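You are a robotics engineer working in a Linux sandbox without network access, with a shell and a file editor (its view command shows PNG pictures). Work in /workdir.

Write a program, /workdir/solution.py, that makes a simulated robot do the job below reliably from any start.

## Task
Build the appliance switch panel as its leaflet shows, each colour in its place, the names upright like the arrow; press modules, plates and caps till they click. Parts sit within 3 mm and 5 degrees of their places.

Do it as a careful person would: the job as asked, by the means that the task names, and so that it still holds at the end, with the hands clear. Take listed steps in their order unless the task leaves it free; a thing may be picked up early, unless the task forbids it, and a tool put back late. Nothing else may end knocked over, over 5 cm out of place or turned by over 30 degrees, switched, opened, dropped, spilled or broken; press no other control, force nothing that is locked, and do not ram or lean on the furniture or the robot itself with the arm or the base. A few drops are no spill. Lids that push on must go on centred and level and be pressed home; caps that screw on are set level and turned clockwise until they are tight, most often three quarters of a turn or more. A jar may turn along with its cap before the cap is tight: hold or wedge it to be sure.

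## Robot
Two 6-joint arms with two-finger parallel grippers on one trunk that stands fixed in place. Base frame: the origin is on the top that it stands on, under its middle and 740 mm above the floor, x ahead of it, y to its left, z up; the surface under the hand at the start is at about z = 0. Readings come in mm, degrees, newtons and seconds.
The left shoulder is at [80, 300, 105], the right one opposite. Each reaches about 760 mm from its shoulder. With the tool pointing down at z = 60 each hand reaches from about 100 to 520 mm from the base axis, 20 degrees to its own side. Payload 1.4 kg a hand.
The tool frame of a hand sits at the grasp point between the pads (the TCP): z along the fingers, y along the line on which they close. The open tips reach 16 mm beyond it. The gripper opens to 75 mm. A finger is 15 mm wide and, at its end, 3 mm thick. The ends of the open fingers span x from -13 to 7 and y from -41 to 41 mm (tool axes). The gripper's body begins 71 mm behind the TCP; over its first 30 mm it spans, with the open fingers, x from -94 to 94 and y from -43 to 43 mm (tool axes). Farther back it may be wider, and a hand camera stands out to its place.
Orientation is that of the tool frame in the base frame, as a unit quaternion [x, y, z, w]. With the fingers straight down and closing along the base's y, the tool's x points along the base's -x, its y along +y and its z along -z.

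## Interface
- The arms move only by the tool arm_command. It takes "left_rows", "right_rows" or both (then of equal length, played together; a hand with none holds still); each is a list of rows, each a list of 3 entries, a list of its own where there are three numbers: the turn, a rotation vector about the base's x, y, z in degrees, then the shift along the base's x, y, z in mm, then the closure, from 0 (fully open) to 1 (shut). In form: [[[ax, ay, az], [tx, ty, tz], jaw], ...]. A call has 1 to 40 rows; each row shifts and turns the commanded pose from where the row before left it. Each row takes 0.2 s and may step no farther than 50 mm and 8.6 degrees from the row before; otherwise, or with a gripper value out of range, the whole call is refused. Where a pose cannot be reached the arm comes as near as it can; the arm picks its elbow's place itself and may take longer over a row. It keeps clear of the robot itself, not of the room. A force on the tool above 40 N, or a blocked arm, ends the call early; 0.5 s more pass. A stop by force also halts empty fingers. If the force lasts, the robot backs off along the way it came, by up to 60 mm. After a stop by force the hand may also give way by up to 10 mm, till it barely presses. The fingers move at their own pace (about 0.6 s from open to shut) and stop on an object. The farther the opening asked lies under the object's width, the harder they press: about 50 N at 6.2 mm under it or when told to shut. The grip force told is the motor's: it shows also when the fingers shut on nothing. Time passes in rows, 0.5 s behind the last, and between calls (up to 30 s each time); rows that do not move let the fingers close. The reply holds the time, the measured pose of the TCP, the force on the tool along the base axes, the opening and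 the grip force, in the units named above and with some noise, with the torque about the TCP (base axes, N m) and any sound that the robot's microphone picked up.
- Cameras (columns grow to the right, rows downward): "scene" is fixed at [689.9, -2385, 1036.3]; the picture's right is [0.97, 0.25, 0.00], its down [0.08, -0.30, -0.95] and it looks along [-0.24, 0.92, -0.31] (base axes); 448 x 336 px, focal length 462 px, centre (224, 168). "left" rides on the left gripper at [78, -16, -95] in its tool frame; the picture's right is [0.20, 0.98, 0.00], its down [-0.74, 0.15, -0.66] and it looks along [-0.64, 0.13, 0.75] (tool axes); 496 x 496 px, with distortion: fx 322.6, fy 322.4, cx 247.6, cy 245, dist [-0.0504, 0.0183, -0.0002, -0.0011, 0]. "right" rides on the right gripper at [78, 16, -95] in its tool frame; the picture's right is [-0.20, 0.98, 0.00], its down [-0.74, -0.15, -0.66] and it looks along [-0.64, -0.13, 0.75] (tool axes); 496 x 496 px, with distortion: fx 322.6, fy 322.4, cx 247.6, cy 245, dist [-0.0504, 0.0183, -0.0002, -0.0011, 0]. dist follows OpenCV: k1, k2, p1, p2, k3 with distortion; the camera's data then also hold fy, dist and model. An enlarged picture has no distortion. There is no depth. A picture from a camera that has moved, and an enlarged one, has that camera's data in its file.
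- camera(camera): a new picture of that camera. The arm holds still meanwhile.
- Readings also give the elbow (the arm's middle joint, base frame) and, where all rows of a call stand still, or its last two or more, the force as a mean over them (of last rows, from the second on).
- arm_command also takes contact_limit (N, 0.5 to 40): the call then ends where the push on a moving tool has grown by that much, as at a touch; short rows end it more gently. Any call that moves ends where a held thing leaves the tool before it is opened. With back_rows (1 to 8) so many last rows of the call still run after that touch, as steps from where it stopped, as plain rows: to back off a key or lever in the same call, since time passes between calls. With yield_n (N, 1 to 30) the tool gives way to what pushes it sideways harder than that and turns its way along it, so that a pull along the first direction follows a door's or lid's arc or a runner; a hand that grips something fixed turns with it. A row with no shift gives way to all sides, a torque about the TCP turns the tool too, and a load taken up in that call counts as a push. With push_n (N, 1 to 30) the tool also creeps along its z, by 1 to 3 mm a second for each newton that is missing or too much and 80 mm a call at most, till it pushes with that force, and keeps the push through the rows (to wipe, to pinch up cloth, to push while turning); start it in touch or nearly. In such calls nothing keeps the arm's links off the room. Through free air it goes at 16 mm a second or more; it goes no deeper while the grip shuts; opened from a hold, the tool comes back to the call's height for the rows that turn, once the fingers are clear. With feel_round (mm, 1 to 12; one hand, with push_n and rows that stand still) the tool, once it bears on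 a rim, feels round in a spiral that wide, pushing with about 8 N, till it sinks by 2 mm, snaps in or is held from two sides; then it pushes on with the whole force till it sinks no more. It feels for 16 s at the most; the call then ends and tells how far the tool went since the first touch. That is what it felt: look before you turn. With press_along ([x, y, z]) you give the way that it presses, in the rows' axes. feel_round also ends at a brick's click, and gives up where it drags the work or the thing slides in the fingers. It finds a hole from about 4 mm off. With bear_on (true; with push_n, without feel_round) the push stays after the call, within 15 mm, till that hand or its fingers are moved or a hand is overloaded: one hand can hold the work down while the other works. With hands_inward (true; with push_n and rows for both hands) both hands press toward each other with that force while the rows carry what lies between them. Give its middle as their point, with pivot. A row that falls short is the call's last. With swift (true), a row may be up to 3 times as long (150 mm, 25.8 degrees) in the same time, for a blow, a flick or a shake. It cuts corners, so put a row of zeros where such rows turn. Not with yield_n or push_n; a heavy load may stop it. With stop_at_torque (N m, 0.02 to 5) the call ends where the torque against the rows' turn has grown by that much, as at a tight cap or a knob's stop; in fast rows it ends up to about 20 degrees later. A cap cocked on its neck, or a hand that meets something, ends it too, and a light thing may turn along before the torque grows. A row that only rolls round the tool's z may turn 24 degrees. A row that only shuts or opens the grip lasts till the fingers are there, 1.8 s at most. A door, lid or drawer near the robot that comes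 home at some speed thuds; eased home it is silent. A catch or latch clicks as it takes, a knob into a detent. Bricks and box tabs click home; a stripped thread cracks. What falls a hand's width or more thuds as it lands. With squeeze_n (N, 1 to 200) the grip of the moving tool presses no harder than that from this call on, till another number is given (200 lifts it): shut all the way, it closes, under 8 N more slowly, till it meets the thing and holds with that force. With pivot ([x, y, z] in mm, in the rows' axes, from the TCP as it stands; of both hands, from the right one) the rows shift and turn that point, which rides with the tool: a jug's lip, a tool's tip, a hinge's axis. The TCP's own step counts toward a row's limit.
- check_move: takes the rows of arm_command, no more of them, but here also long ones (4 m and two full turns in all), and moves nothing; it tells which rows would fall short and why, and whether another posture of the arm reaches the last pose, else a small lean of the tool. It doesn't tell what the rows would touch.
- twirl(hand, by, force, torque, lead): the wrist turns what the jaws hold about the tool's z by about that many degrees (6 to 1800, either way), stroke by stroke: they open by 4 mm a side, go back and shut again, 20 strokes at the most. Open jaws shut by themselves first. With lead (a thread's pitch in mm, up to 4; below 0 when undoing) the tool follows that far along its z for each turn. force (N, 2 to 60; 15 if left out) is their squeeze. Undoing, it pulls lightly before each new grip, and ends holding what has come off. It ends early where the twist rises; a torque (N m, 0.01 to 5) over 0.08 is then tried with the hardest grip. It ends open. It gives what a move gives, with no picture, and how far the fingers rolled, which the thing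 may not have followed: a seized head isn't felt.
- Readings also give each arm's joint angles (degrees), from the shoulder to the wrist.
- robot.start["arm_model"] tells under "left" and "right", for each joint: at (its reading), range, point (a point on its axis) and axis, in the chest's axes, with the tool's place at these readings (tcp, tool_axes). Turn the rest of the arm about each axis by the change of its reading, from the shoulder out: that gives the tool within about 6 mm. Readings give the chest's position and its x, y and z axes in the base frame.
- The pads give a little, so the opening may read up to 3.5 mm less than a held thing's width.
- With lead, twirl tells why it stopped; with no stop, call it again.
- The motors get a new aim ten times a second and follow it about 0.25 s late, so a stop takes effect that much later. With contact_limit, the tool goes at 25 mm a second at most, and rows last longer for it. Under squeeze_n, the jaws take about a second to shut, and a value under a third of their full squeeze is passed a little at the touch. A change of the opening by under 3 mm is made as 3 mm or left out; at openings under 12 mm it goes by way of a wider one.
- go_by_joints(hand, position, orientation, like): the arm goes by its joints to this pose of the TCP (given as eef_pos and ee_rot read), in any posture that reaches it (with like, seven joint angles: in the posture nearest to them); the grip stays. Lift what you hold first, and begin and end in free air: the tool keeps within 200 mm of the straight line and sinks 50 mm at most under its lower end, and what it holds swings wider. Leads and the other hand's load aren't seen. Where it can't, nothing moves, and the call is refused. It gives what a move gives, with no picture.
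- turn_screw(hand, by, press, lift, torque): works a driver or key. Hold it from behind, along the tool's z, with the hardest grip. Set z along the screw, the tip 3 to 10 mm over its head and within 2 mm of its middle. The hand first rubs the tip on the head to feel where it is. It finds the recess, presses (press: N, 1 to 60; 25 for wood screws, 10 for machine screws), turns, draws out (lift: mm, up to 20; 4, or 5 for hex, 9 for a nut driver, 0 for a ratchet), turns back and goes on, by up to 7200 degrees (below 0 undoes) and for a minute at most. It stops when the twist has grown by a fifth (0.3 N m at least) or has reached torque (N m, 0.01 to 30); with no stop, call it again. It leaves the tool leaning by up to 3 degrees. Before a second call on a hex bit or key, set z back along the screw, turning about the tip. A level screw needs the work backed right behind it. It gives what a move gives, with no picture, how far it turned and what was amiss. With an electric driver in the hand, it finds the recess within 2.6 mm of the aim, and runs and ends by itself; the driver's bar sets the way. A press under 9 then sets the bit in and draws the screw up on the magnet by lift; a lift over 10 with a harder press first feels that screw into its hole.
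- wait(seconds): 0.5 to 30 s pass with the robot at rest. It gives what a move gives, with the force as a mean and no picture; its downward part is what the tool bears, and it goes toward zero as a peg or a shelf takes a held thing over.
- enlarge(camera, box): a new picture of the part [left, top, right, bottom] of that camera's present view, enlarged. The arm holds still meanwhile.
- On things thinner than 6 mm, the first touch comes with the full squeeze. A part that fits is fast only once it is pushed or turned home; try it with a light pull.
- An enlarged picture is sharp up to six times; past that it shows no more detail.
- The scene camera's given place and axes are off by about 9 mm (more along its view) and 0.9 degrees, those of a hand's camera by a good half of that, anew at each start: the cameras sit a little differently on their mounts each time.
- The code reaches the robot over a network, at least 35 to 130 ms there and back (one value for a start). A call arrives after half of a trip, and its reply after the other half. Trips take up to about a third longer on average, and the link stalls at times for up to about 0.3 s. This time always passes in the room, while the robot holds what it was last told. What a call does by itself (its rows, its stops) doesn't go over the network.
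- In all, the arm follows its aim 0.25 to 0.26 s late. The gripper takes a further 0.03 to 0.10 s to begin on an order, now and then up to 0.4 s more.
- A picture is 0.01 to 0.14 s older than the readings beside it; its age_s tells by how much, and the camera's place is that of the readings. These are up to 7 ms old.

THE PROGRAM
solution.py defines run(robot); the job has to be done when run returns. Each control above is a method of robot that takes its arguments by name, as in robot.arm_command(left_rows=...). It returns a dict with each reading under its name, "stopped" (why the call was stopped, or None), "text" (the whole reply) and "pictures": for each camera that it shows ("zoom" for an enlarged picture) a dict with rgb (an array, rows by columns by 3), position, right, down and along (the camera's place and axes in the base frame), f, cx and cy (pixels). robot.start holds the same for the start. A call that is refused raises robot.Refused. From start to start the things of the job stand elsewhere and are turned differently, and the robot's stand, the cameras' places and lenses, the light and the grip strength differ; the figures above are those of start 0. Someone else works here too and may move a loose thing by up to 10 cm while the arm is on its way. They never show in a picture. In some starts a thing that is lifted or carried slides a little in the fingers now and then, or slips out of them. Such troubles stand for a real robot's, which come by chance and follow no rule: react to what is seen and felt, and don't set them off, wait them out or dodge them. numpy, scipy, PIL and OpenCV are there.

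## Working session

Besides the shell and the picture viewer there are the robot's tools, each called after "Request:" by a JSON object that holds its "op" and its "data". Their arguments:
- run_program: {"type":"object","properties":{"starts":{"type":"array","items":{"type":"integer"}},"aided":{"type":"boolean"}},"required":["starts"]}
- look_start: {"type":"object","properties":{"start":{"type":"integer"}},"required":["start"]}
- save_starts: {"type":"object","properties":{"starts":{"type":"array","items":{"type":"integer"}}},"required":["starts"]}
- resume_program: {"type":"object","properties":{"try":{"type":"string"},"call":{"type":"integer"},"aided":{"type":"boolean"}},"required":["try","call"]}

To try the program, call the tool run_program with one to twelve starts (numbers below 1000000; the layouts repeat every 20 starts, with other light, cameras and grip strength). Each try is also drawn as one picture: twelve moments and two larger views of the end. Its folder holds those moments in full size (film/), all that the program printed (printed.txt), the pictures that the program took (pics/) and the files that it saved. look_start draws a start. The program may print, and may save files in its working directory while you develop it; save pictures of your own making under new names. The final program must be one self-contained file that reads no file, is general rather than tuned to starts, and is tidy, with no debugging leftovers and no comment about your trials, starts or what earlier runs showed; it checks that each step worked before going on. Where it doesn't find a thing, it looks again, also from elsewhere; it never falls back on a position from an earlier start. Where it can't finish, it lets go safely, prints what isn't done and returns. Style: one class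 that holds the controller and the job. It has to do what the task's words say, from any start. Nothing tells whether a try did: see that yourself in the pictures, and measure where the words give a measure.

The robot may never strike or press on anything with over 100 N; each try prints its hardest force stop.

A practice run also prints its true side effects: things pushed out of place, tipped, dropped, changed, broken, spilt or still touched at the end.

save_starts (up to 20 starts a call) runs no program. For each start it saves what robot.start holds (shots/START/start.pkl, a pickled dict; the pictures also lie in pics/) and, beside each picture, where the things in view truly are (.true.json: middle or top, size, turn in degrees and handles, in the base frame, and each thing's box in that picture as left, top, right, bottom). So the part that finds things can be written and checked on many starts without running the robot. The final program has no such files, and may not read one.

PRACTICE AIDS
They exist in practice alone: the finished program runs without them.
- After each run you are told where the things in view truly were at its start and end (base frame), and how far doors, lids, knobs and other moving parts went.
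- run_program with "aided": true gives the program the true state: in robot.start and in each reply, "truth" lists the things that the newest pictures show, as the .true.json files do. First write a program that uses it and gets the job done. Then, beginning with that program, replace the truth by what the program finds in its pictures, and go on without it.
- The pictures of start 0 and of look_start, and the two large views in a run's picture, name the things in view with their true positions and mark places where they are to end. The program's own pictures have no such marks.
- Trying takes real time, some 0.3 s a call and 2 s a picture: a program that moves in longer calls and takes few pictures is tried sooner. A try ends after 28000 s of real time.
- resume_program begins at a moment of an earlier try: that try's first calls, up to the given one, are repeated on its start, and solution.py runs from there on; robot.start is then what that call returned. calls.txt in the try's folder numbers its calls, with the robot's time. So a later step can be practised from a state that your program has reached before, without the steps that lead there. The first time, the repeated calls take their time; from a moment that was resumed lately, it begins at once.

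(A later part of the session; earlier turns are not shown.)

View /tmp/m.png

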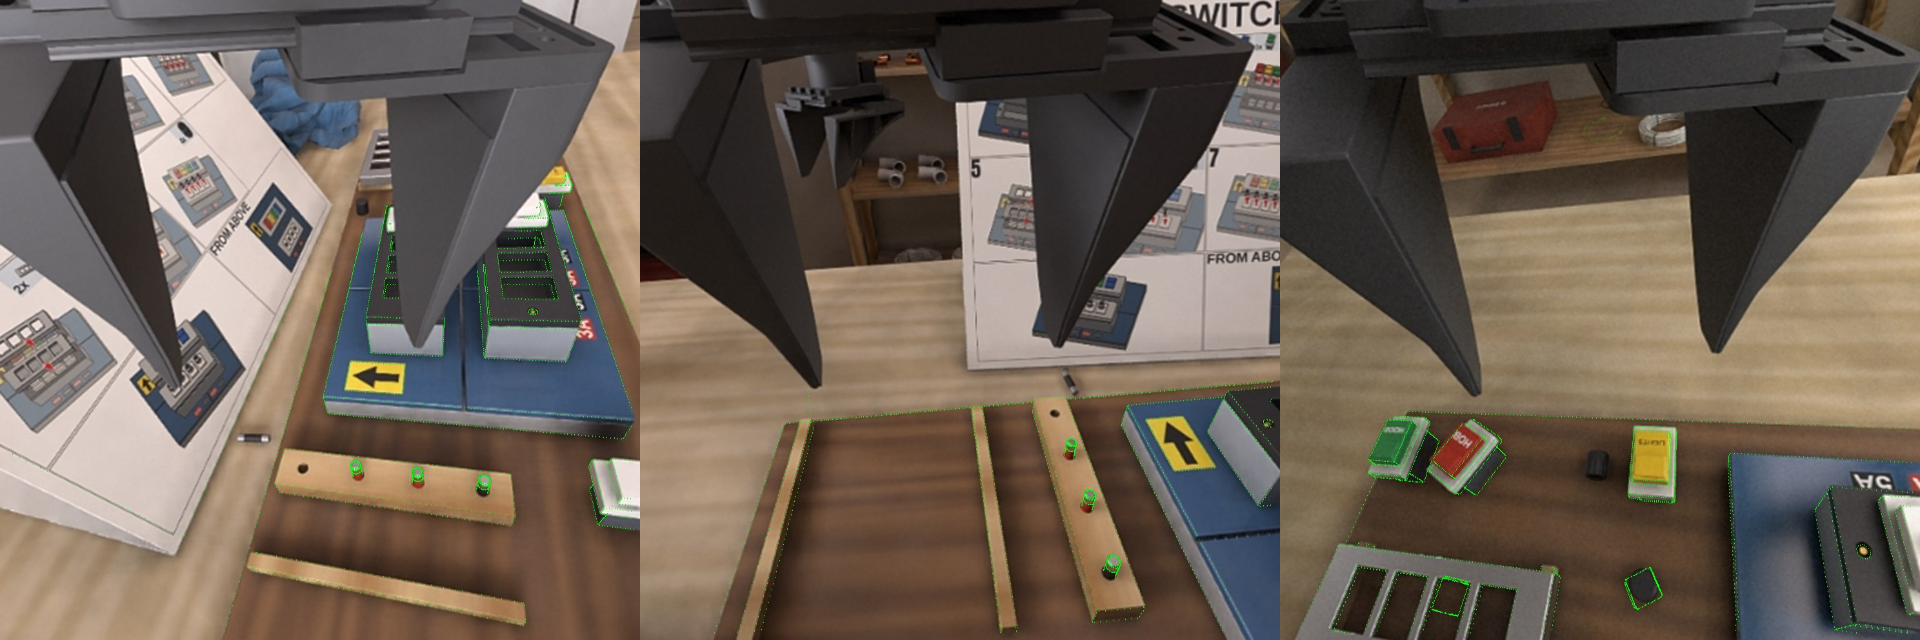

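```bash
cd /workdir/dev; ls -la; wc -l p*.py; cat p1_model.py
```

```text
total 292
drwxr-xr-x 2 agent agent  4096 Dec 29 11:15 .
drwxr-xr-x 8 agent agent  4096 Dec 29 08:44 ..
-rw-r--r-- 1 agent agent   701 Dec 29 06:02 a3.py
-rw-r--r-- 1 agent agent   967 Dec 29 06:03 a3b.py
-rw-r--r-- 1 agent agent  3493 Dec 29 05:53 ba.py
-rw-r--r-- 1 agent agent   656 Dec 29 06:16 ba2.py
-rw-r--r-- 1 agent agent  2291 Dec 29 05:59 base.py
-rwxr-xr-x 1 agent agent   289 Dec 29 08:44 build.sh
-rw-r--r-- 1 agent agent  4420 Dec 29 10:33 debug.py
-rw-r--r-- 1 agent agent   756 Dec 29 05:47 e1.py
-rw-r--r-- 1 agent agent  1252 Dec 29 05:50 e2.py
-rw-r--r-- 1 agent agent   386 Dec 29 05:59 e3.py
-rw-r--r-- 1 agent agent  1146 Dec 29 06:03 e4.py
-rw-r--r-- 1 agent agent   812 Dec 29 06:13 e5.py
-rw-r--r-- 1 agent agent   560 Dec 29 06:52 f1.py
-rw-r--r-- 1 agent agent  1151 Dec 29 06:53 f2.py
-rw-r--r-- 1 agent agent  1791 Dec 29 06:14 fing.py
-rw-r--r-- 1 agent agent  2247 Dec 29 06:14 fing2.py
-rw-r--r-- 1 agent agent    49 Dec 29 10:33 full.py
-rw-r--r-- 1 agent agent  1101 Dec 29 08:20 g1.py
-rw-r--r-- 1 agent agent   747 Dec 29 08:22 g2.py
-rw-r--r-- 1 agent agent  1411 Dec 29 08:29 g3.py
-rw-r--r-- 1 agent agent   699 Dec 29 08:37 g4.py
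-rw-r--r-- 1 agent agent   941 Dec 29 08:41 g5.py
-rw-r--r-- 1 agent agent   540 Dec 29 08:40 g6.py
-rw-r--r-- 1 agent agent  1632 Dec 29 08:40 g7.py
-rw-r--r-- 1 agent agent   460 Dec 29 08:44 g8.py
-rw-r--r-- 1 agent agent   396 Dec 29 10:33 g9.py
-rw-r--r-- 1 agent agent  3758 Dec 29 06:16 geo.py
-rw-r--r-- 1 agent agent   599 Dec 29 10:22 h1.py
-rw-r--r-- 1 agent agent   679 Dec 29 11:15 h2.py
-rw-r--r-- 1 agent agent  2652 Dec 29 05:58 k2.py
-rw-r--r-- 1 agent agent  1704 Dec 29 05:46 kin.py
-rw-r--r-- 1 agent agent   984 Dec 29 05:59 kinb.py
-rw-r--r-- 1 agent agent   342 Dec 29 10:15 lg.py
-rw-r--r-- 1 agent agent  1003 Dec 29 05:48 mont.py
-rw-r--r-- 1 agent agent  1211 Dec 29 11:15 off.py
-rw-r--r-- 1 agent agent   711 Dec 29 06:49 ov.py
-rw-r--r-- 1 agent agent 33022 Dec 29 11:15 p1_model.py
-rw-r--r-- 1 agent agent 16109 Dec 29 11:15 p2_arm.py
-rw-r--r-- 1 agent agent  9676 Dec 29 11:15 p3_see.py
-rw-r--r-- 1 agent agent 11832 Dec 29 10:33 p4_find.py
-rw-r--r-- 1 agent agent 21401 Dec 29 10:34 p5_job.py
-rw-r--r-- 1 agent agent  1496 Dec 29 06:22 t1.py
-rw-r--r-- 1 agent agent  2060 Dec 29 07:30 t2.py
-rw-r--r-- 1 agent agent  1305 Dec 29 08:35 t3.py
-rw-r--r-- 1 agent agent  1052 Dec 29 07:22 t4.py
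-rw-r--r-- 1 agent agent   705 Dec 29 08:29 t5.py
-rw-r--r-- 1 agent agent   848 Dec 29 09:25 t6.py
-rw-r--r-- 1 agent agent  2016 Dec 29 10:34 t7.py
-rw-r--r-- 1 agent agent  6040 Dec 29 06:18 vis.py
  657 p1_model.py
  302 p2_arm.py
  168 p3_see.py
  205 p4_find.py
  415 p5_job.py
 1747 total
"""Builds the appliance switch panel with the right arm, guided by its hand camera.

The arm's readings are too coarse for the fits of this kit, so every picture is matched against
an edge model of the kit. That gives the hand's true pose, and the joints are nudged until the
part stands over its place.

Poses are 4 x 4 matrices in mm. Unless said otherwise they are in the kit's frame: origin on the
table under the panel's middle, y along the panel's arrow, z up. A part's own frame lies in the
middle of its underside.
"""
import itertools
import re
from types import SimpleNamespace

import cv2
import numpy as np
from scipy.spatial import ConvexHull
from scipy.spatial.transform import Rotation

# Dimensions of the kit (mm).
BOARD_TOP, RAIL_TOP, RACK_TOP, TILE_TOP, BOX_TOP, PIN_TOP = 12.0, 20.0, 26.0, 34.1, 65.8, 72.0
SWITCH_ROW, FUSE_ROW = 40.0, -40.0
WINDOWS = (-42.0, -14.0, 14.0, 42.0)
ARROW, LABEL_ROW = (-95.1, 60.4), -80.0
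RACK_HOLES = ((-165.0, -9.0), (-165.0, 27.0), (-165.0, 63.0), (-165.0, 99.0))
FRAME_HIGH, PLATE_HIGH, CAP_HIGH, FUSE_HIGH = 7.0, 12.0, 16.0, 25.0
FLANGE_LOW, FLANGE_TOP, MODULE_HIGH = 22.3, 30.2, 38.0
FRAME_SEAT, MODULE_SEAT, PLATE_SEAT, FUSE_SEAT, CAP_SEAT, RACK_SEAT = 66.0, 51.0, 73.3, 72.5, 89.0, 15.3

# The gripper, in the tool's frame.
FINGER_TIP, FINGER_HALF, FULL_OPENING = 16.0, 6.0, 75.0
MOST_LEAN = 38.5    # degrees that the hand can lean before its body meets the table

# The six joints: how stiff they are (N mm a degree), and how much each counts in comparing postures.
STIFFNESS = np.radians([80e3, 80e3, 80e3, 10e3, 10e3, 10e3])
FRICTION = np.array([0.55, 1.05, 0.7, 0.7, 0.7, 0.65])     # degrees that a joint trails its command
POSTURE_SCALE = np.array([1.0, 1.0, 0.7, 0.5, 0.5, 0.3])

# Colours, as the logarithms of red and of blue against green.
COLOURS = {"red": (0.8, -0.1), "yellow": (0.14, -1.05), "green": (-0.6, -0.4), "blue": (-0.42, 0.48),
           "grey": (-0.03, 0.02), "wood": (0.2, -0.33)}
SWITCH_COLOURS = ("red", "yellow", "green", "blue")

# How each kind of part is handled.
#   count: how many the kit has;  turns: the turns that leave it as it was
#   holds: the ways to seat it: heading of the hand, width between the pads, height of the fingertips
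#   handles: the ways just to move it: a point, the turn that lays y along the closing line, the width
#   rests: the ways it may lie (tipped by, rolled by), first the one from which it is best taken
#   rim: how far above its seat it first meets anything;  catch: the same for its latch, if it has one
#   fit: how well it has to stand over its place (mm along, and degrees about, each axis)
ANY_WAY = tuple(range(0, 360, 30))
BAR = dict(count=2, turns=(0, 180), rests=[(0, 0)], fit=(0.4, 0.4, 1.5, 1.5, 0.8, 0.4),
           handles=[((x, 0, 4), "z", 0, 52.0) for x in (0, -45, 45)])
MODULE = dict(count=4, rests=[(0, 0), (83.6, 0), (77.4, 90), (180, 0)], fit=(0.35, 0.35, 1.5, 2, 2, 0.9),
              handles=[((0, 0, 26), "z", 0, 42.0), ((0, 0, 26), "z", 90, 26.0)], squeeze=50, rim=22.0, catch=6.7)
KINDS = {
    "frame": SimpleNamespace(holds=[(yaw, 52.0, 1.2) for yaw in (0, 180)], squeeze=40, rim=5.0, catch=None, **BAR),
    "plate": SimpleNamespace(holds=[(yaw, 52.0, 3.0) for yaw in (0, 180)], squeeze=50, rim=8.0, catch=3.0, **BAR),
    "switch": SimpleNamespace(turns=(0,), holds=[(yaw, 42.0, FLANGE_LOW + 1.6) for yaw in (0, 180)], **MODULE),
    "holder": SimpleNamespace(turns=(0, 180), holds=[(yaw, 42.0, FLANGE_LOW + 1.8) for yaw in (0, 180)]
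                              + [(yaw, 20.6, FLANGE_TOP + 1.6) for yaw in (90, 270)], **MODULE),
    "fuse": SimpleNamespace(count=4, turns=ANY_WAY, holds=[(yaw, 6.2, 17.5) for yaw in ANY_WAY],
                            handles=[((0, 0, 19), "z", yaw, 6.2) for yaw in ANY_WAY[:6]]
                            + [((0, y, 12.5), "x", 90, 25.0) for y in (0, -4, 4)],
                            rests=[(90, 0), (0, 0)], squeeze=25, rim=16.5, catch=None, fit=(0.22, 0.22, 1.5, 2, 2, 20)),
    "cap": SimpleNamespace(count=4, turns=ANY_WAY, holds=[(yaw, 15.0, 7.0) for yaw in ANY_WAY],
                           handles=[((0, 0, 10), "z", yaw, 15.0) for yaw in ANY_WAY[:6]] + [((0, 0, 8), "x", 90, 16.0)],
                           rests=[(0, 0), (90, 0), (180, 0)], squeeze=45, rim=8.5, catch=3.0,
                           fit=(0.3, 0.3, 1.5, 2, 2, 20)),
}

# How far a fit may move a thing that rests on a known level, and one that lies askew.
ON_LEVEL, ASKEW = (3, 3, 0.02, 0.02, 0.02, 3), (3, 3, 2, 5, 5, 5)

# The heights at which a stray part may come to rest.
LEVELS = (0.0, BOARD_TOP, RAIL_TOP, RACK_TOP, TILE_TOP, BOX_TOP, FRAME_SEAT + FRAME_HIGH, PLATE_SEAT + PLATE_HIGH)

# The points that the hand looks at in a search: first those that show all of the board, then those round it.
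BOARD_STATIONS = [(220, -30), (240, 60), (-240, 60), (-240, -60), (0, 0), (330, -40), (-330, 20)]
OTHER_STATIONS = [(120, -110), (-120, -110), (120, 100), (-120, 100), (400, 60), (380, -150), (240, -180), (60, -190),
                  (-400, -60), (-400, 100)]

# Where a part is aimed in successive tries to get it in, beside the place as measured (mm).
ASIDES = ((0, 0), (0, 0), (0.6, 0), (-0.6, 0), (0, 0.6), (0, -0.6), (1.1, 0), (-1.1, 0))


def pose(turn=np.eye(3), at=(0, 0, 0)):
    matrix = np.eye(4)
    matrix[:3, :3], matrix[:3, 3] = turn, at
    return matrix


def shift(x=0.0, y=0.0, z=0.0):
    return pose(at=(x, y, z))


def spin(axis, degrees):
    return pose(Rotation.from_euler(axis, degrees, degrees=True).as_matrix())


def inverse(matrix):
    return pose(matrix[:3, :3].T, -matrix[:3, :3].T @ matrix[:3, 3])


def carry(matrix, points):
    return np.asarray(points, float) @ matrix[:3, :3].T + matrix[:3, 3]


def from_twist(twist):
    """The pose of a shift (mm) and a rotation vector (degrees)."""
    return pose(Rotation.from_rotvec(twist[3:], degrees=True).as_matrix(), twist[:3])


def to_twist(matrix):
    return np.r_[matrix[:3, 3], Rotation.from_matrix(matrix[:3, :3]).as_rotvec(degrees=True)]


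def gap(now, goal):
    """The shift and turn that take one pose to another, along the axes both are given in."""
    return to_twist(pose(goal[:3, :3] @ now[:3, :3].T, goal[:3, 3] - now[:3, 3]))


def moved(matrix, step):
    """The pose that lies such a gap away."""
    return pose(from_twist(step)[:3, :3] @ matrix[:3, :3], matrix[:3, 3] + step[:3])


def squared(matrix):
    """The rotation nearest to a rounded one."""
    left, _, right = np.linalg.svd(np.asarray(matrix, float))
    return left @ right


def heading(matrix):
    return np.degrees(np.arctan2(matrix[1, 0], matrix[0, 0]))


def lean(matrix):
    return np.degrees(np.arccos(np.clip(matrix[2, 2], -1, 1)))


def levelled(matrix):
    return shift(*matrix[:3, 3]) @ spin("z", heading(matrix))


def pointing_down(yaw, pitch):
    """The tool looking along the heading yaw, its fingers leaning forward by pitch."""
    return spin("z", yaw) @ spin("y", 180 - pitch)


# A shape is a list of edge points, of upright cylinders and of convex solids that hide what lies
# behind them. An edge point is its place, its direction, the normals of the two faces that meet
# there, and the radius by which the edge is rounded.

def new_shape(step=1.5):
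    return SimpleNamespace(edges=[], posts=[], solids=[], corners=[], cores=[], step=step)


def add_edge(shape, start, end, face_a=(0, 0, 0), face_b=(0, 0, 0), radius=0.0):
    start, end = np.array(start, float), np.array(end, float)
    length = np.linalg.norm(end - start)
    way, margin = (end - start) / length, min(1.0, 0.3 * length)
    for along in np.linspace(margin, length - margin, max(2, int(length / shape.step))):
        shape.edges.append([*(start + along * way), *way, *face_a, *face_b, radius])


def add_rectangle(shape, x, y, wide, deep, z, up=1, outward=1, radius=0.0):
    corners = [(x + a * wide / 2, y + b * deep / 2, z) for a, b in ((-1, -1), (1, -1), (1, 1), (-1, 1))]
    for k, side in enumerate(((0, -1, 0), (1, 0, 0), (0, 1, 0), (-1, 0, 0))):
        add_edge(shape, corners[k], corners[(k + 1) % 4], np.multiply(side, outward), (0, 0, up), radius)


def add_ring(shape, x, y, radius, z):
    for angle in np.linspace(0, 2 * np.pi, max(20, int(2 * np.pi * radius / shape.step)), endpoint=False):
        c, s = np.cos(angle), np.sin(angle)
        shape.edges.append([x + radius * c, y + radius * s, z, -s, c, 0, *[0] * 7])


def add_solid(shape, corners):
    shape.solids.append(np.unique(ConvexHull(corners).equations.round(5), axis=0))
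    shape.corners.extend(corners)
    shape.cores.append(np.mean(corners, axis=0))


def add_block(shape, x, y, wide, deep, low, high):
    add_solid(shape, list(itertools.product((x - wide / 2, x + wide / 2), (y - deep / 2, y + deep / 2), (low, high))))


def add_outline(shape, x, y, wide, deep, low, high, radius=0.0):
    add_rectangle(shape, x, y, wide, deep, high, 1, 1, radius)
    add_rectangle(shape, x, y, wide, deep, low, -1, 1, radius)
    for a, b in itertools.product((-1, 1), repeat=2):
        corner = x + a * wide / 2, y + b * deep / 2
        add_edge(shape, (*corner, low), (*corner, high), (a, 0, 0), (0, b, 0), radius)


def add_box(shape, x, y, wide, deep, low, high, radius=0.0):
    add_outline(shape, x, y, wide, deep, low, high, radius)
    add_block(shape, x, y, wide, deep, low, high)


def add_post(shape, x, y, radius, low, high):
    shape.posts.append((x, y, radius, low, high))
    angles = np.linspace(0, 2 * np.pi, 12, endpoint=False)
    add_solid(shape, [(x + radius * np.cos(a), y + radius * np.sin(a), z) for a in angles for z in (low, high)])


def finished(shape):
    shape.edges, shape.corners = np.array(shape.edges, float).reshape(-1, 13), np.array(shape.corners, float)
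    return shape


def board_shape():
    shape = new_shape(3.0)
    add_box(shape, 0, 0, 740, 250, 0, BOARD_TOP)
    for x in (-350, -220, 220, 350):
        add_box(shape, x, 45.8, 8, 143.6, BOARD_TOP, RAIL_TOP)
    add_box(shape, -165, 45.1, 24.2, 140.3, BOARD_TOP, RACK_TOP)
    return finished(shape)


def panel_shape():
    shape = new_shape(2.0)
    add_box(shape, 0, 0, 230, 190, BOARD_TOP, TILE_TOP, 0.8)
    add_rectangle(shape, *ARROW, 26.1, 40.5, TILE_TOP)
    for y in (SWITCH_ROW, FUSE_ROW):
        add_outline(shape, 0, y, 146, 52, TILE_TOP, BOX_TOP, 0.5)
        add_rectangle(shape, 0, y, 116, 44, BOX_TOP, 1, -1, 0.5)
        for side in (-1, 1):
            add_block(shape, 0, y + 24 * side, 146, 4, TILE_TOP, BOX_TOP)
            add_block(shape, 65.5 * side, y, 15, 52, TILE_TOP, BOX_TOP)
            add_post(shape, 65 * side, y, 2.4, BOX_TOP, BOX_TOP + 3)
    return finished(shape)


def grid_shape(high, window_deep, underside, radius):
    """A frame or a front plate: a slab with four windows whose walls end at the underside."""
    shape = new_shape(2.0)
    add_outline(shape, 0, 0, 146, 52, 0, high, radius)
    for x in WINDOWS:
        add_rectangle(shape, x, 0, 21.9, window_deep, high, 1, -1, radius)
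        add_rectangle(shape, x, 0, 21.9, window_deep, underside, -1, -1, radius)
    for side in (-1, 1):
        add_block(shape, 0, side * (52 + window_deep) / 4, 146, (52 - window_deep) / 2, 0, high)
        add_block(shape, 63 * side, 0, 20, 52, 0, high)
        if underside == 0:
            add_ring(shape, 65 * side, 0, 2.6, high)
    for x in (-28, 0, 28):
        add_block(shape, x, 0, 6, 52, underside, high)
    return finished(shape)


def module_shape(has_hole):
    shape = new_shape(1.2)
    add_box(shape, 0, 0, 21, 32, 0, FLANGE_LOW, 1.6)
    add_box(shape, 0, 0, 26, 42, FLANGE_LOW, FLANGE_TOP, 0.3)
    if has_hole:
        add_box(shape, 0, 0, 20.6, 29.8, FLANGE_TOP, MODULE_HIGH, 0.3)
        add_ring(shape, 0, 0, 3.6, MODULE_HIGH)
    else:
        add_box(shape, 0, 0, 20.9, 29.9, FLANGE_TOP, MODULE_HIGH + 0.6, 1.5)
    return finished(shape)


def fuse_shape():
    shape = new_shape(0.5)
    add_post(shape, 0, 0, 2.98, 5.5, 19.5)
    for low, high in ((0.5, 5.5), (19.5, FUSE_HIGH - 0.6)):
        add_post(shape, 0, 0, 3.12, low, high)
        add_ring(shape, 0, 0, 3.12, low)
        add_ring(shape, 0, 0, 3.12, high)
    add_ring(shape, 0, 0, 2.5, FUSE_HIGH)
    shape.corners.append((0, 0, 0))
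    return finished(shape)


def cap_shape():
    shape = new_shape(0.7)
    add_post(shape, 0, 0, 7.45, 0, CAP_HIGH - 1)
< truncated lines 339-453 >
...9 * up, FINGER_HALF, 5 + up // 6)]
    return np.array(points)


def distance_to(shape, points):
    """About how near points in a shape's frame come to its solids; below 0 if one is inside."""
    near = points[((points > shape.corners.min(0) - 10) & (points < shape.corners.max(0) + 10)).all(1)]
    return min([10.0] + [(near @ planes[:, :3].T + planes[:, 3]).max(1).min() for planes in shape.solids if len(near)])


def edge_points(shape, eye):
    """A shape's edges from an eye in its frame: sharp places, places as drawn, and directions."""
    edges = shape.edges
    sharp, way, face_a, face_b, radius = np.split(edges, (3, 6, 9, 12), axis=1)
    ray, both = eye - sharp, face_a + face_b
    rim = np.cross(way, ray)
    rim *= np.sign((rim * both).sum(1, keepdims=True)) / np.maximum(np.linalg.norm(rim, axis=1, keepdims=True), 1e-9)
    crease = ((ray * face_a).sum(1) > 0) & ((ray * face_b).sum(1) > 0)
    drawn = sharp + radius * (np.where(crease[:, None], both * np.sqrt(0.5), rim) - both)
    for x, y, size, low, high in shape.posts:
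        toward = np.arctan2(eye[1] - y, eye[0] - x)
        aside = np.arccos(size / max(np.hypot(eye[0] - x, eye[1] - y), size))
        side = np.array([(x + size * np.cos(toward + s * aside), y + size * np.sin(toward + s * aside), z)
                         for s in (-1, 1) for z in np.arange(low + 0.6, high, shape.step)])
        sharp, drawn = np.vstack([sharp, side]), np.vstack([drawn, side])
        way = np.vstack([way, np.tile((0, 0, 1.0), (len(side), 1))])
    return sharp, drawn, way


def hidden_by(shape, eye, points):
    """Which points a shape's solids hide from an eye, all in the shape's frame."""
    hidden = np.zeros(len(points), bool)
    low, high = shape.corners.min(0), shape.corners.max(0)
    ray = np.where(np.abs(eye - points) < 1e-9, 1e-9, eye - points)
    a, b = (low - points) / ray, (high - points) / ray
    near = np.nonzero(np.maximum(np.minimum(a, b).max(1), 0) <= np.minimum(np.maximum(a, b).min(1), 1))[0]
    for planes in shape.solids if len(near) else ():
        outside = points[near] @ planes[:, :3].T + planes[:, 3] + 0.25
        rate = ray[near] @ planes[:, :3].T
        cross = -outside / np.where(np.abs(rate) < 1e-9, 1e-9, rate)
        hidden[near] |= np.where(rate < 0, cross, 0).max(1) < np.where(rate >= 0, cross, 1).min(1)
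    return hidden


def sample(image, pixels):
    """The image's values at an array of sub-pixel places."""
    flat = pixels.reshape(-1, 2).astype(np.float32)
    grid = np.vstack([flat, np.zeros((-len(flat) % 2048, 2), np.float32)]).reshape(-1, 2048, 2)
    values = cv2.remap(image, grid, None, cv2.INTER_LINEAR, borderMode=cv2.BORDER_REPLICATE)
    return values.reshape(grid.shape[0] * 2048, -1)[:len(flat)].reshape(*pixels.shape[:-1], -1)


def make_view(picture, balance=1.0):
    """A picture without distortion and colour cast, with its gradients and the camera's pose as read."""
    rgb = np.ascontiguousarray(picture["rgb"])
    focal = np.array([picture["f"], picture.get("fy", picture["f"])], float)
    centre = np.array([picture["cx"], picture["cy"]], float) - 0.5
    if picture.get("dist") is not None:
        lens = np.array([[focal[0], 0, centre[0]], [0, focal[1], centre[1]], [0, 0, 1]])
        maps = cv2.initUndistortRectifyMap(lens, np.array(picture["dist"], float), None, lens,
                                           rgb.shape[1::-1], cv2.CV_32FC1)
        rgb = cv2.remap(rgb, *maps, cv2.INTER_CUBIC, borderMode=cv2.BORDER_REPLICATE)
    smooth = cv2.GaussianBlur(np.float32(rgb * balance), (0, 0), 0.8)
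    axes = np.array([picture["right"], picture["down"], picture["along"]], float).T
    return SimpleNamespace(
        rgb=rgb, smooth=smooth, focal=focal, centre=centre, size=np.array(rgb.shape[1::-1]),
        dx=cv2.Sobel(smooth, cv2.CV_32F, 1, 0, scale=1 / 8), dy=cv2.Sobel(smooth, cv2.CV_32F, 0, 1, scale=1 / 8),
        light=cv2.GaussianBlur(smooth.mean(2), (0, 0), 2.0) + 25, read=pose(squared(axes), picture["position"]),
        camera=None, strengths=None)


def project(view, points):
    """The pixels of points given in the camera's frame."""
    return points[..., :2] / np.maximum(points[..., 2:], 1.0) * view.focal + view.centre


def image_edges(view, points, ways):
    """The pixels and unit normals of edge points given in the camera's frame."""
    pixels = project(view, points)
    along = project(view, points + 0.1 * ways) - pixels
    along /= np.maximum(np.linalg.norm(along, axis=-1, keepdims=True), 1e-9)
    return pixels, np.stack([-along[..., 1], along[..., 0]], axis=-1)


def nearest_edges(view, pixels, normals, reach):
    """How far along its normal each pixel finds an edge of its own direction, and how clearly."""
    offsets = np.arange(-reach - 1, reach + 1.01, 0.5)
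    along = np.c_[normals[:, 1], -normals[:, 0]]
    line = pixels[:, None] + offsets[:, None] * normals[:, None]
    band = line[:, :, None] + np.array([-1.5, 0, 1.5])[:, None] * along[:, None, None]
    dx, dy, light = sample(view.dx, band).mean(2), sample(view.dy, band).mean(2), sample(view.light, pixels)
    across = np.linalg.norm(dx * normals[:, None, :1] + dy * normals[:, None, 1:], axis=2) / light
    askew = np.linalg.norm(dx * along[:, None, :1] + dy * along[:, None, 1:], axis=2) / light
    inner = across[:, 1:-1]
    peak = (inner >= across[:, :-2]) & (inner > across[:, 2:]) & (inner > 0.012) & (inner > 1.6 * askew[:, 1:-1])
    merit = np.where(peak, np.sqrt(inner) * np.exp(-0.5 * (offsets[1:-1] / (0.7 * reach)) ** 2), 0)
    row, best = np.arange(len(pixels)), merit.argmax(1) + 1
    before, top, after = across[row, best - 1], across[row, best], across[row, best + 1]
    distance = offsets[best] + 0.25 * (before - after) / np.minimum(before - 2 * top + after, -1e-9)
    found = merit.max(1) > 0
    return np.where(found, distance, 0), np.where(found, np.minimum(top / 0.05, 1), 0)


def fit_edges(view, points, ways, start, expected, spread, reaches):
    """The pose in the camera's frame at which edge points lie on the picture's edges.

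    The expected pose holds it with the given spread along and about its own axes. Returns the
    pose and the share of the points that found their edge.
    """
    fitted, prior, share = start, np.diag(1 / np.square(spread, dtype=float)), 0.0
    zoom = max(1.0, view.focal[0] / 400) ** 0.6
    for reach in reaches if len(points) >= 8 else ():
        seen = carry(fitted, points)
        pixels, normals = image_edges(view, seen, ways @ fitted[:3, :3].T)
        distance, weight = nearest_edges(view, pixels, normals, round(reach * zoom))
        scaled = normals * view.focal / seen[:, 2:]
        pull = np.c_[scaled, -(scaled * seen[:, :2]).sum(1) / seen[:, 2]] @ fitted[:3, :3]
        rates = np.c_[pull, np.radians(np.cross(points, pull))]
        strayed, step = to_twist(inverse(expected) @ fitted), np.zeros(6)
        for width in (0.6, 0.25, 0.25, 0.25):
            trust = 0.3 * weight / (1 + ((distance - rates @ step) / (width * reach * zoom)) ** 2) ** 2 / zoom ** 2
            step = np.linalg.solve(rates.T @ (rates * trust[:, None]) + prior,
                                   rates.T @ (trust * distance) - prior @ strayed)
        fitted = fitted @ from_twist(step)
        share = float(np.mean(weight * np.exp(-0.5 * ((distance - rates @ step) / zoom) ** 2)))
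    return fitted, share


def edge_support(view, pixels, normals):
    """How strongly the picture has an edge of the right direction at or beside each pixel (0 to 1)."""
    if view.strengths is None:
        layers = []
        for angle in np.arange(8) * np.pi / 8:
            c, s = np.cos(angle), np.sin(angle)
            across = np.linalg.norm(c * view.dx + s * view.dy, axis=2)
            askew = np.linalg.norm(c * view.dy - s * view.dx, axis=2)
            strength = np.clip((across - 1.5 * askew) / view.light / 0.07, 0, 1).astype(np.float32)
            layers.append(cv2.GaussianBlur(strength, (0, 0), 1.2))
        view.strengths = np.array(layers)
    layer = np.rint(np.arctan2(normals[..., 1], normals[..., 0]) * 8 / np.pi).astype(int) % 8
    x, y = np.rint(pixels[..., 0]).astype(int), np.rint(pixels[..., 1]).astype(int)
    inside = (x >= 0) & (x < view.size[0]) & (y >= 0) & (y < view.size[1])
    return view.strengths[layer, np.where(inside, y, 0), np.where(inside, x, 0)] * inside


def best_apart(scores, places, apart, count):
    """The indices of the best scores whose places lie at least so far apart."""
    scores, chosen = scores.astype(float), []
    while len(chosen) < count and scores.max() > 0:
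        chosen.append(int(scores.argmax()))
        scores[np.linalg.norm(places - places[chosen[-1]], axis=1) < apart] = 0
    return chosen


def fit_from_afar(view, points, ways, expected, spread, reach, starts=4):
    """Like fit_edges, for edges that may lie up to reach pixels from where they are expected."""
    if len(points) < 8:
        return expected, 0.0
    few = slice(None, None, max(1, len(points) // 400))
    seen = carry(expected, points[few])
    pixels, normals = image_edges(view, seen, ways[few] @ expected[:3, :3].T)
    slides = np.array(list(itertools.product(np.arange(-reach, reach + 1, 2.0), repeat=2)))
    scores = edge_support(view, pixels + slides[:, None], normals[None]).mean(1)
    depth = 1 / np.mean(1 / seen[:, 2])
    tries = [fit_edges(view, points[few], ways[few], shift(*(slides[k] * depth / view.focal)) @ expected,
                       expected, spread, (10, 8, 6, 4, 3) if reach > 20 else (6, 4, 3))
             for k in best_apart(scores, slides, 7, starts)]
    best = max(tries, key=lambda found: found[1])[0] if tries else expected
    return fit_edges(view, points, ways, best, expected, spread, (4, 3, 2))


def scan(view, shape, groups, centre, radius, step):
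    """Slides a shape over a level grid round a centre, to see where a view bears its edges out.

    Each group is a list of ways it may lie, as poses over the origin. Returns the grid's points
    and, for each group, the best score at each point and the number of the pose that has it.
    """
    cells = int(radius / step)
    margin = int(max(np.abs(carry(stance, shape.corners)[:, :2]).max() for group in groups for stance in group) / step) + 2
    line = np.arange(-cells - margin, cells + margin + 1) * step
    ground = grid(line + centre[0], line + centre[1], 0).reshape(len(line), len(line), 3)
    back, layers, size = inverse(view.camera), {}, 2 * cells + 1
    seen = carry(back, ground).astype(np.float32)

    def layer(height, *way):
        if (height, *way) not in layers:
            raised = seen + (height * step * back[:3, 2]).astype(np.float32)
            layers[(height, *way)] = edge_support(view, *image_edges(view, raised, np.float32(back[:3, :3] @ way)))
        return layers[(height, *way)]

    def score(stance):
        eye = carry(inverse(shift(*centre) @ stance), view.camera[:3, 3])
        points, _, ways = edge_points(shape, eye)
        shown = np.nonzero(~hidden_by(shape, eye, points))[0]
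        shown = shown[::len(shown) // 160 + 1]
        ways = np.rint(2.4 * ways[shown] @ stance[:3, :3].T)
        ways *= np.sign(ways @ (25, 5, 1))[:, None]
        return sum(layer(z, *way)[margin + x:margin + x + size, margin + y:margin + y + size] for (x, y, z), way
                   in zip(np.rint(carry(stance, points[shown]) / step).astype(int), ways)).ravel() / len(shown)

    scores = [np.array([score(stance) for stance in group]) for group in groups]
    return ground[margin:-margin, margin:-margin].reshape(-1, 3), [(each.max(0), each.argmax(0)) for each in scores]


def grid(xs, ys, z):
    return np.stack(np.meshgrid(np.array(xs, float), ys, [z], indexing="ij"), axis=-1).reshape(-1, 3)


def colour_names(rgb):
    logs = np.log(np.asarray(rgb, np.float32) + 4)
    apart = (logs[..., ::2] - logs[..., 1:2])[..., None, :] - np.float32(list(COLOURS.values()))
    return np.array(list(COLOURS))[(apart ** 2).sum(-1).argmin(-1)]


def blobs(mask, least):
    """The middles and areas of a mask's patches, the largest first."""
    _, _, stats, middles = cv2.connectedComponentsWithStats(mask.astype(np.uint8))
    found = [(middle, area) for middle, area in zip(middles[1:], stats[1:, cv2.CC_STAT_AREA]) if area >= least]
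    return sorted(found, key=lambda blob: -blob[1])


def guess_kits(view):
    """Poses of the kit that put the panel's arrow on something yellow and its tiles on blue, the best first."""
    yellow = np.uint8(colour_names(view.smooth) == "yellow")
    blue = np.clip(4 * np.log((view.smooth[..., 2] + 4) / (view.smooth[..., 0] + 4)) - 0.5, -0.5, 1)
    probes = grid(np.arange(-130, 131, 10), np.arange(-110, 111, 10), TILE_TOP)
    tiled = (np.abs(probes[:, :2]) < (115, 95)).all(1)
    boxed = (np.abs(probes[:, 0]) < 73) & (np.abs(np.abs(probes[:, 1]) - SWITCH_ROW) < 26)
    probes[boxed, 2] = BOX_TOP
    wanted, guesses = np.where(tiled & ~boxed, 1.0, -1.0), []
    for middle, _ in blobs(cv2.dilate(yellow, np.ones((5, 5))), 80)[:8]:
        ray = view.camera[:3, :3] @ np.r_[(middle - view.centre) / view.focal, 1]
        if ray[2] > -0.2:
            continue
        arrow = view.camera[:3, 3] + ray * (TILE_TOP - view.camera[2, 3]) / ray[2]
        for yaw in range(0, 360, 4):
            kit = shift(*arrow[:2]) @ spin("z", yaw) @ shift(-ARROW[0], -ARROW[1])
            pixels = project(view, carry(inverse(view.camera) @ kit, probes))
            inside = ((pixels > 0) & (pixels < view.size - 1)).all(1)
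            guesses.append(((sample(blue, pixels)[:, 0] * wanted * inside).sum(), kit))
    if not guesses:
        return []
    places = np.array([carry(kit, (100, -80, 0)) for _, kit in guesses])
    return [guesses[k][1] for k in best_apart(np.array([score for score, _ in guesses]), places, 25, 3)]


def switch_order(view):
    """The switches' colours in a picture of the leaflet, from the arrow's end on, or None."""
    names = colour_names(view.smooth)
    patches = {name: blobs(cv2.morphologyEx(np.uint8(names == name), cv2.MORPH_OPEN, np.ones((3, 3))), 20)[:12]
               for name in SWITCH_COLOURS}
    arrows = np.array([middle for middle, _ in blobs(names == "yellow", 12)]).reshape(-1, 2)
    for row in itertools.product(*patches.values()):
        middles, areas = (np.array(column) for column in zip(*row))
        size = np.sqrt(areas.mean())
        if areas.max() > 3 * areas.min() or np.ptp(middles, axis=0).max() > 7 * size:
            continue
        for order in itertools.permutations(range(4)):
            steps = np.diff(middles[list(order)], axis=0)
            step, pitch = steps.mean(0), np.linalg.norm(steps.mean(0))
            arrow = middles[order[0]] + (ARROW[0] - WINDOWS[0]) / (WINDOWS[1] - WINDOWS[0]) * step
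            if np.abs(steps - step).max() < 0.25 * pitch and (np.linalg.norm(arrows - arrow, axis=1) < 1.2 * pitch).any():
                return [SWITCH_COLOURS[k] for k in order]
    return None
```

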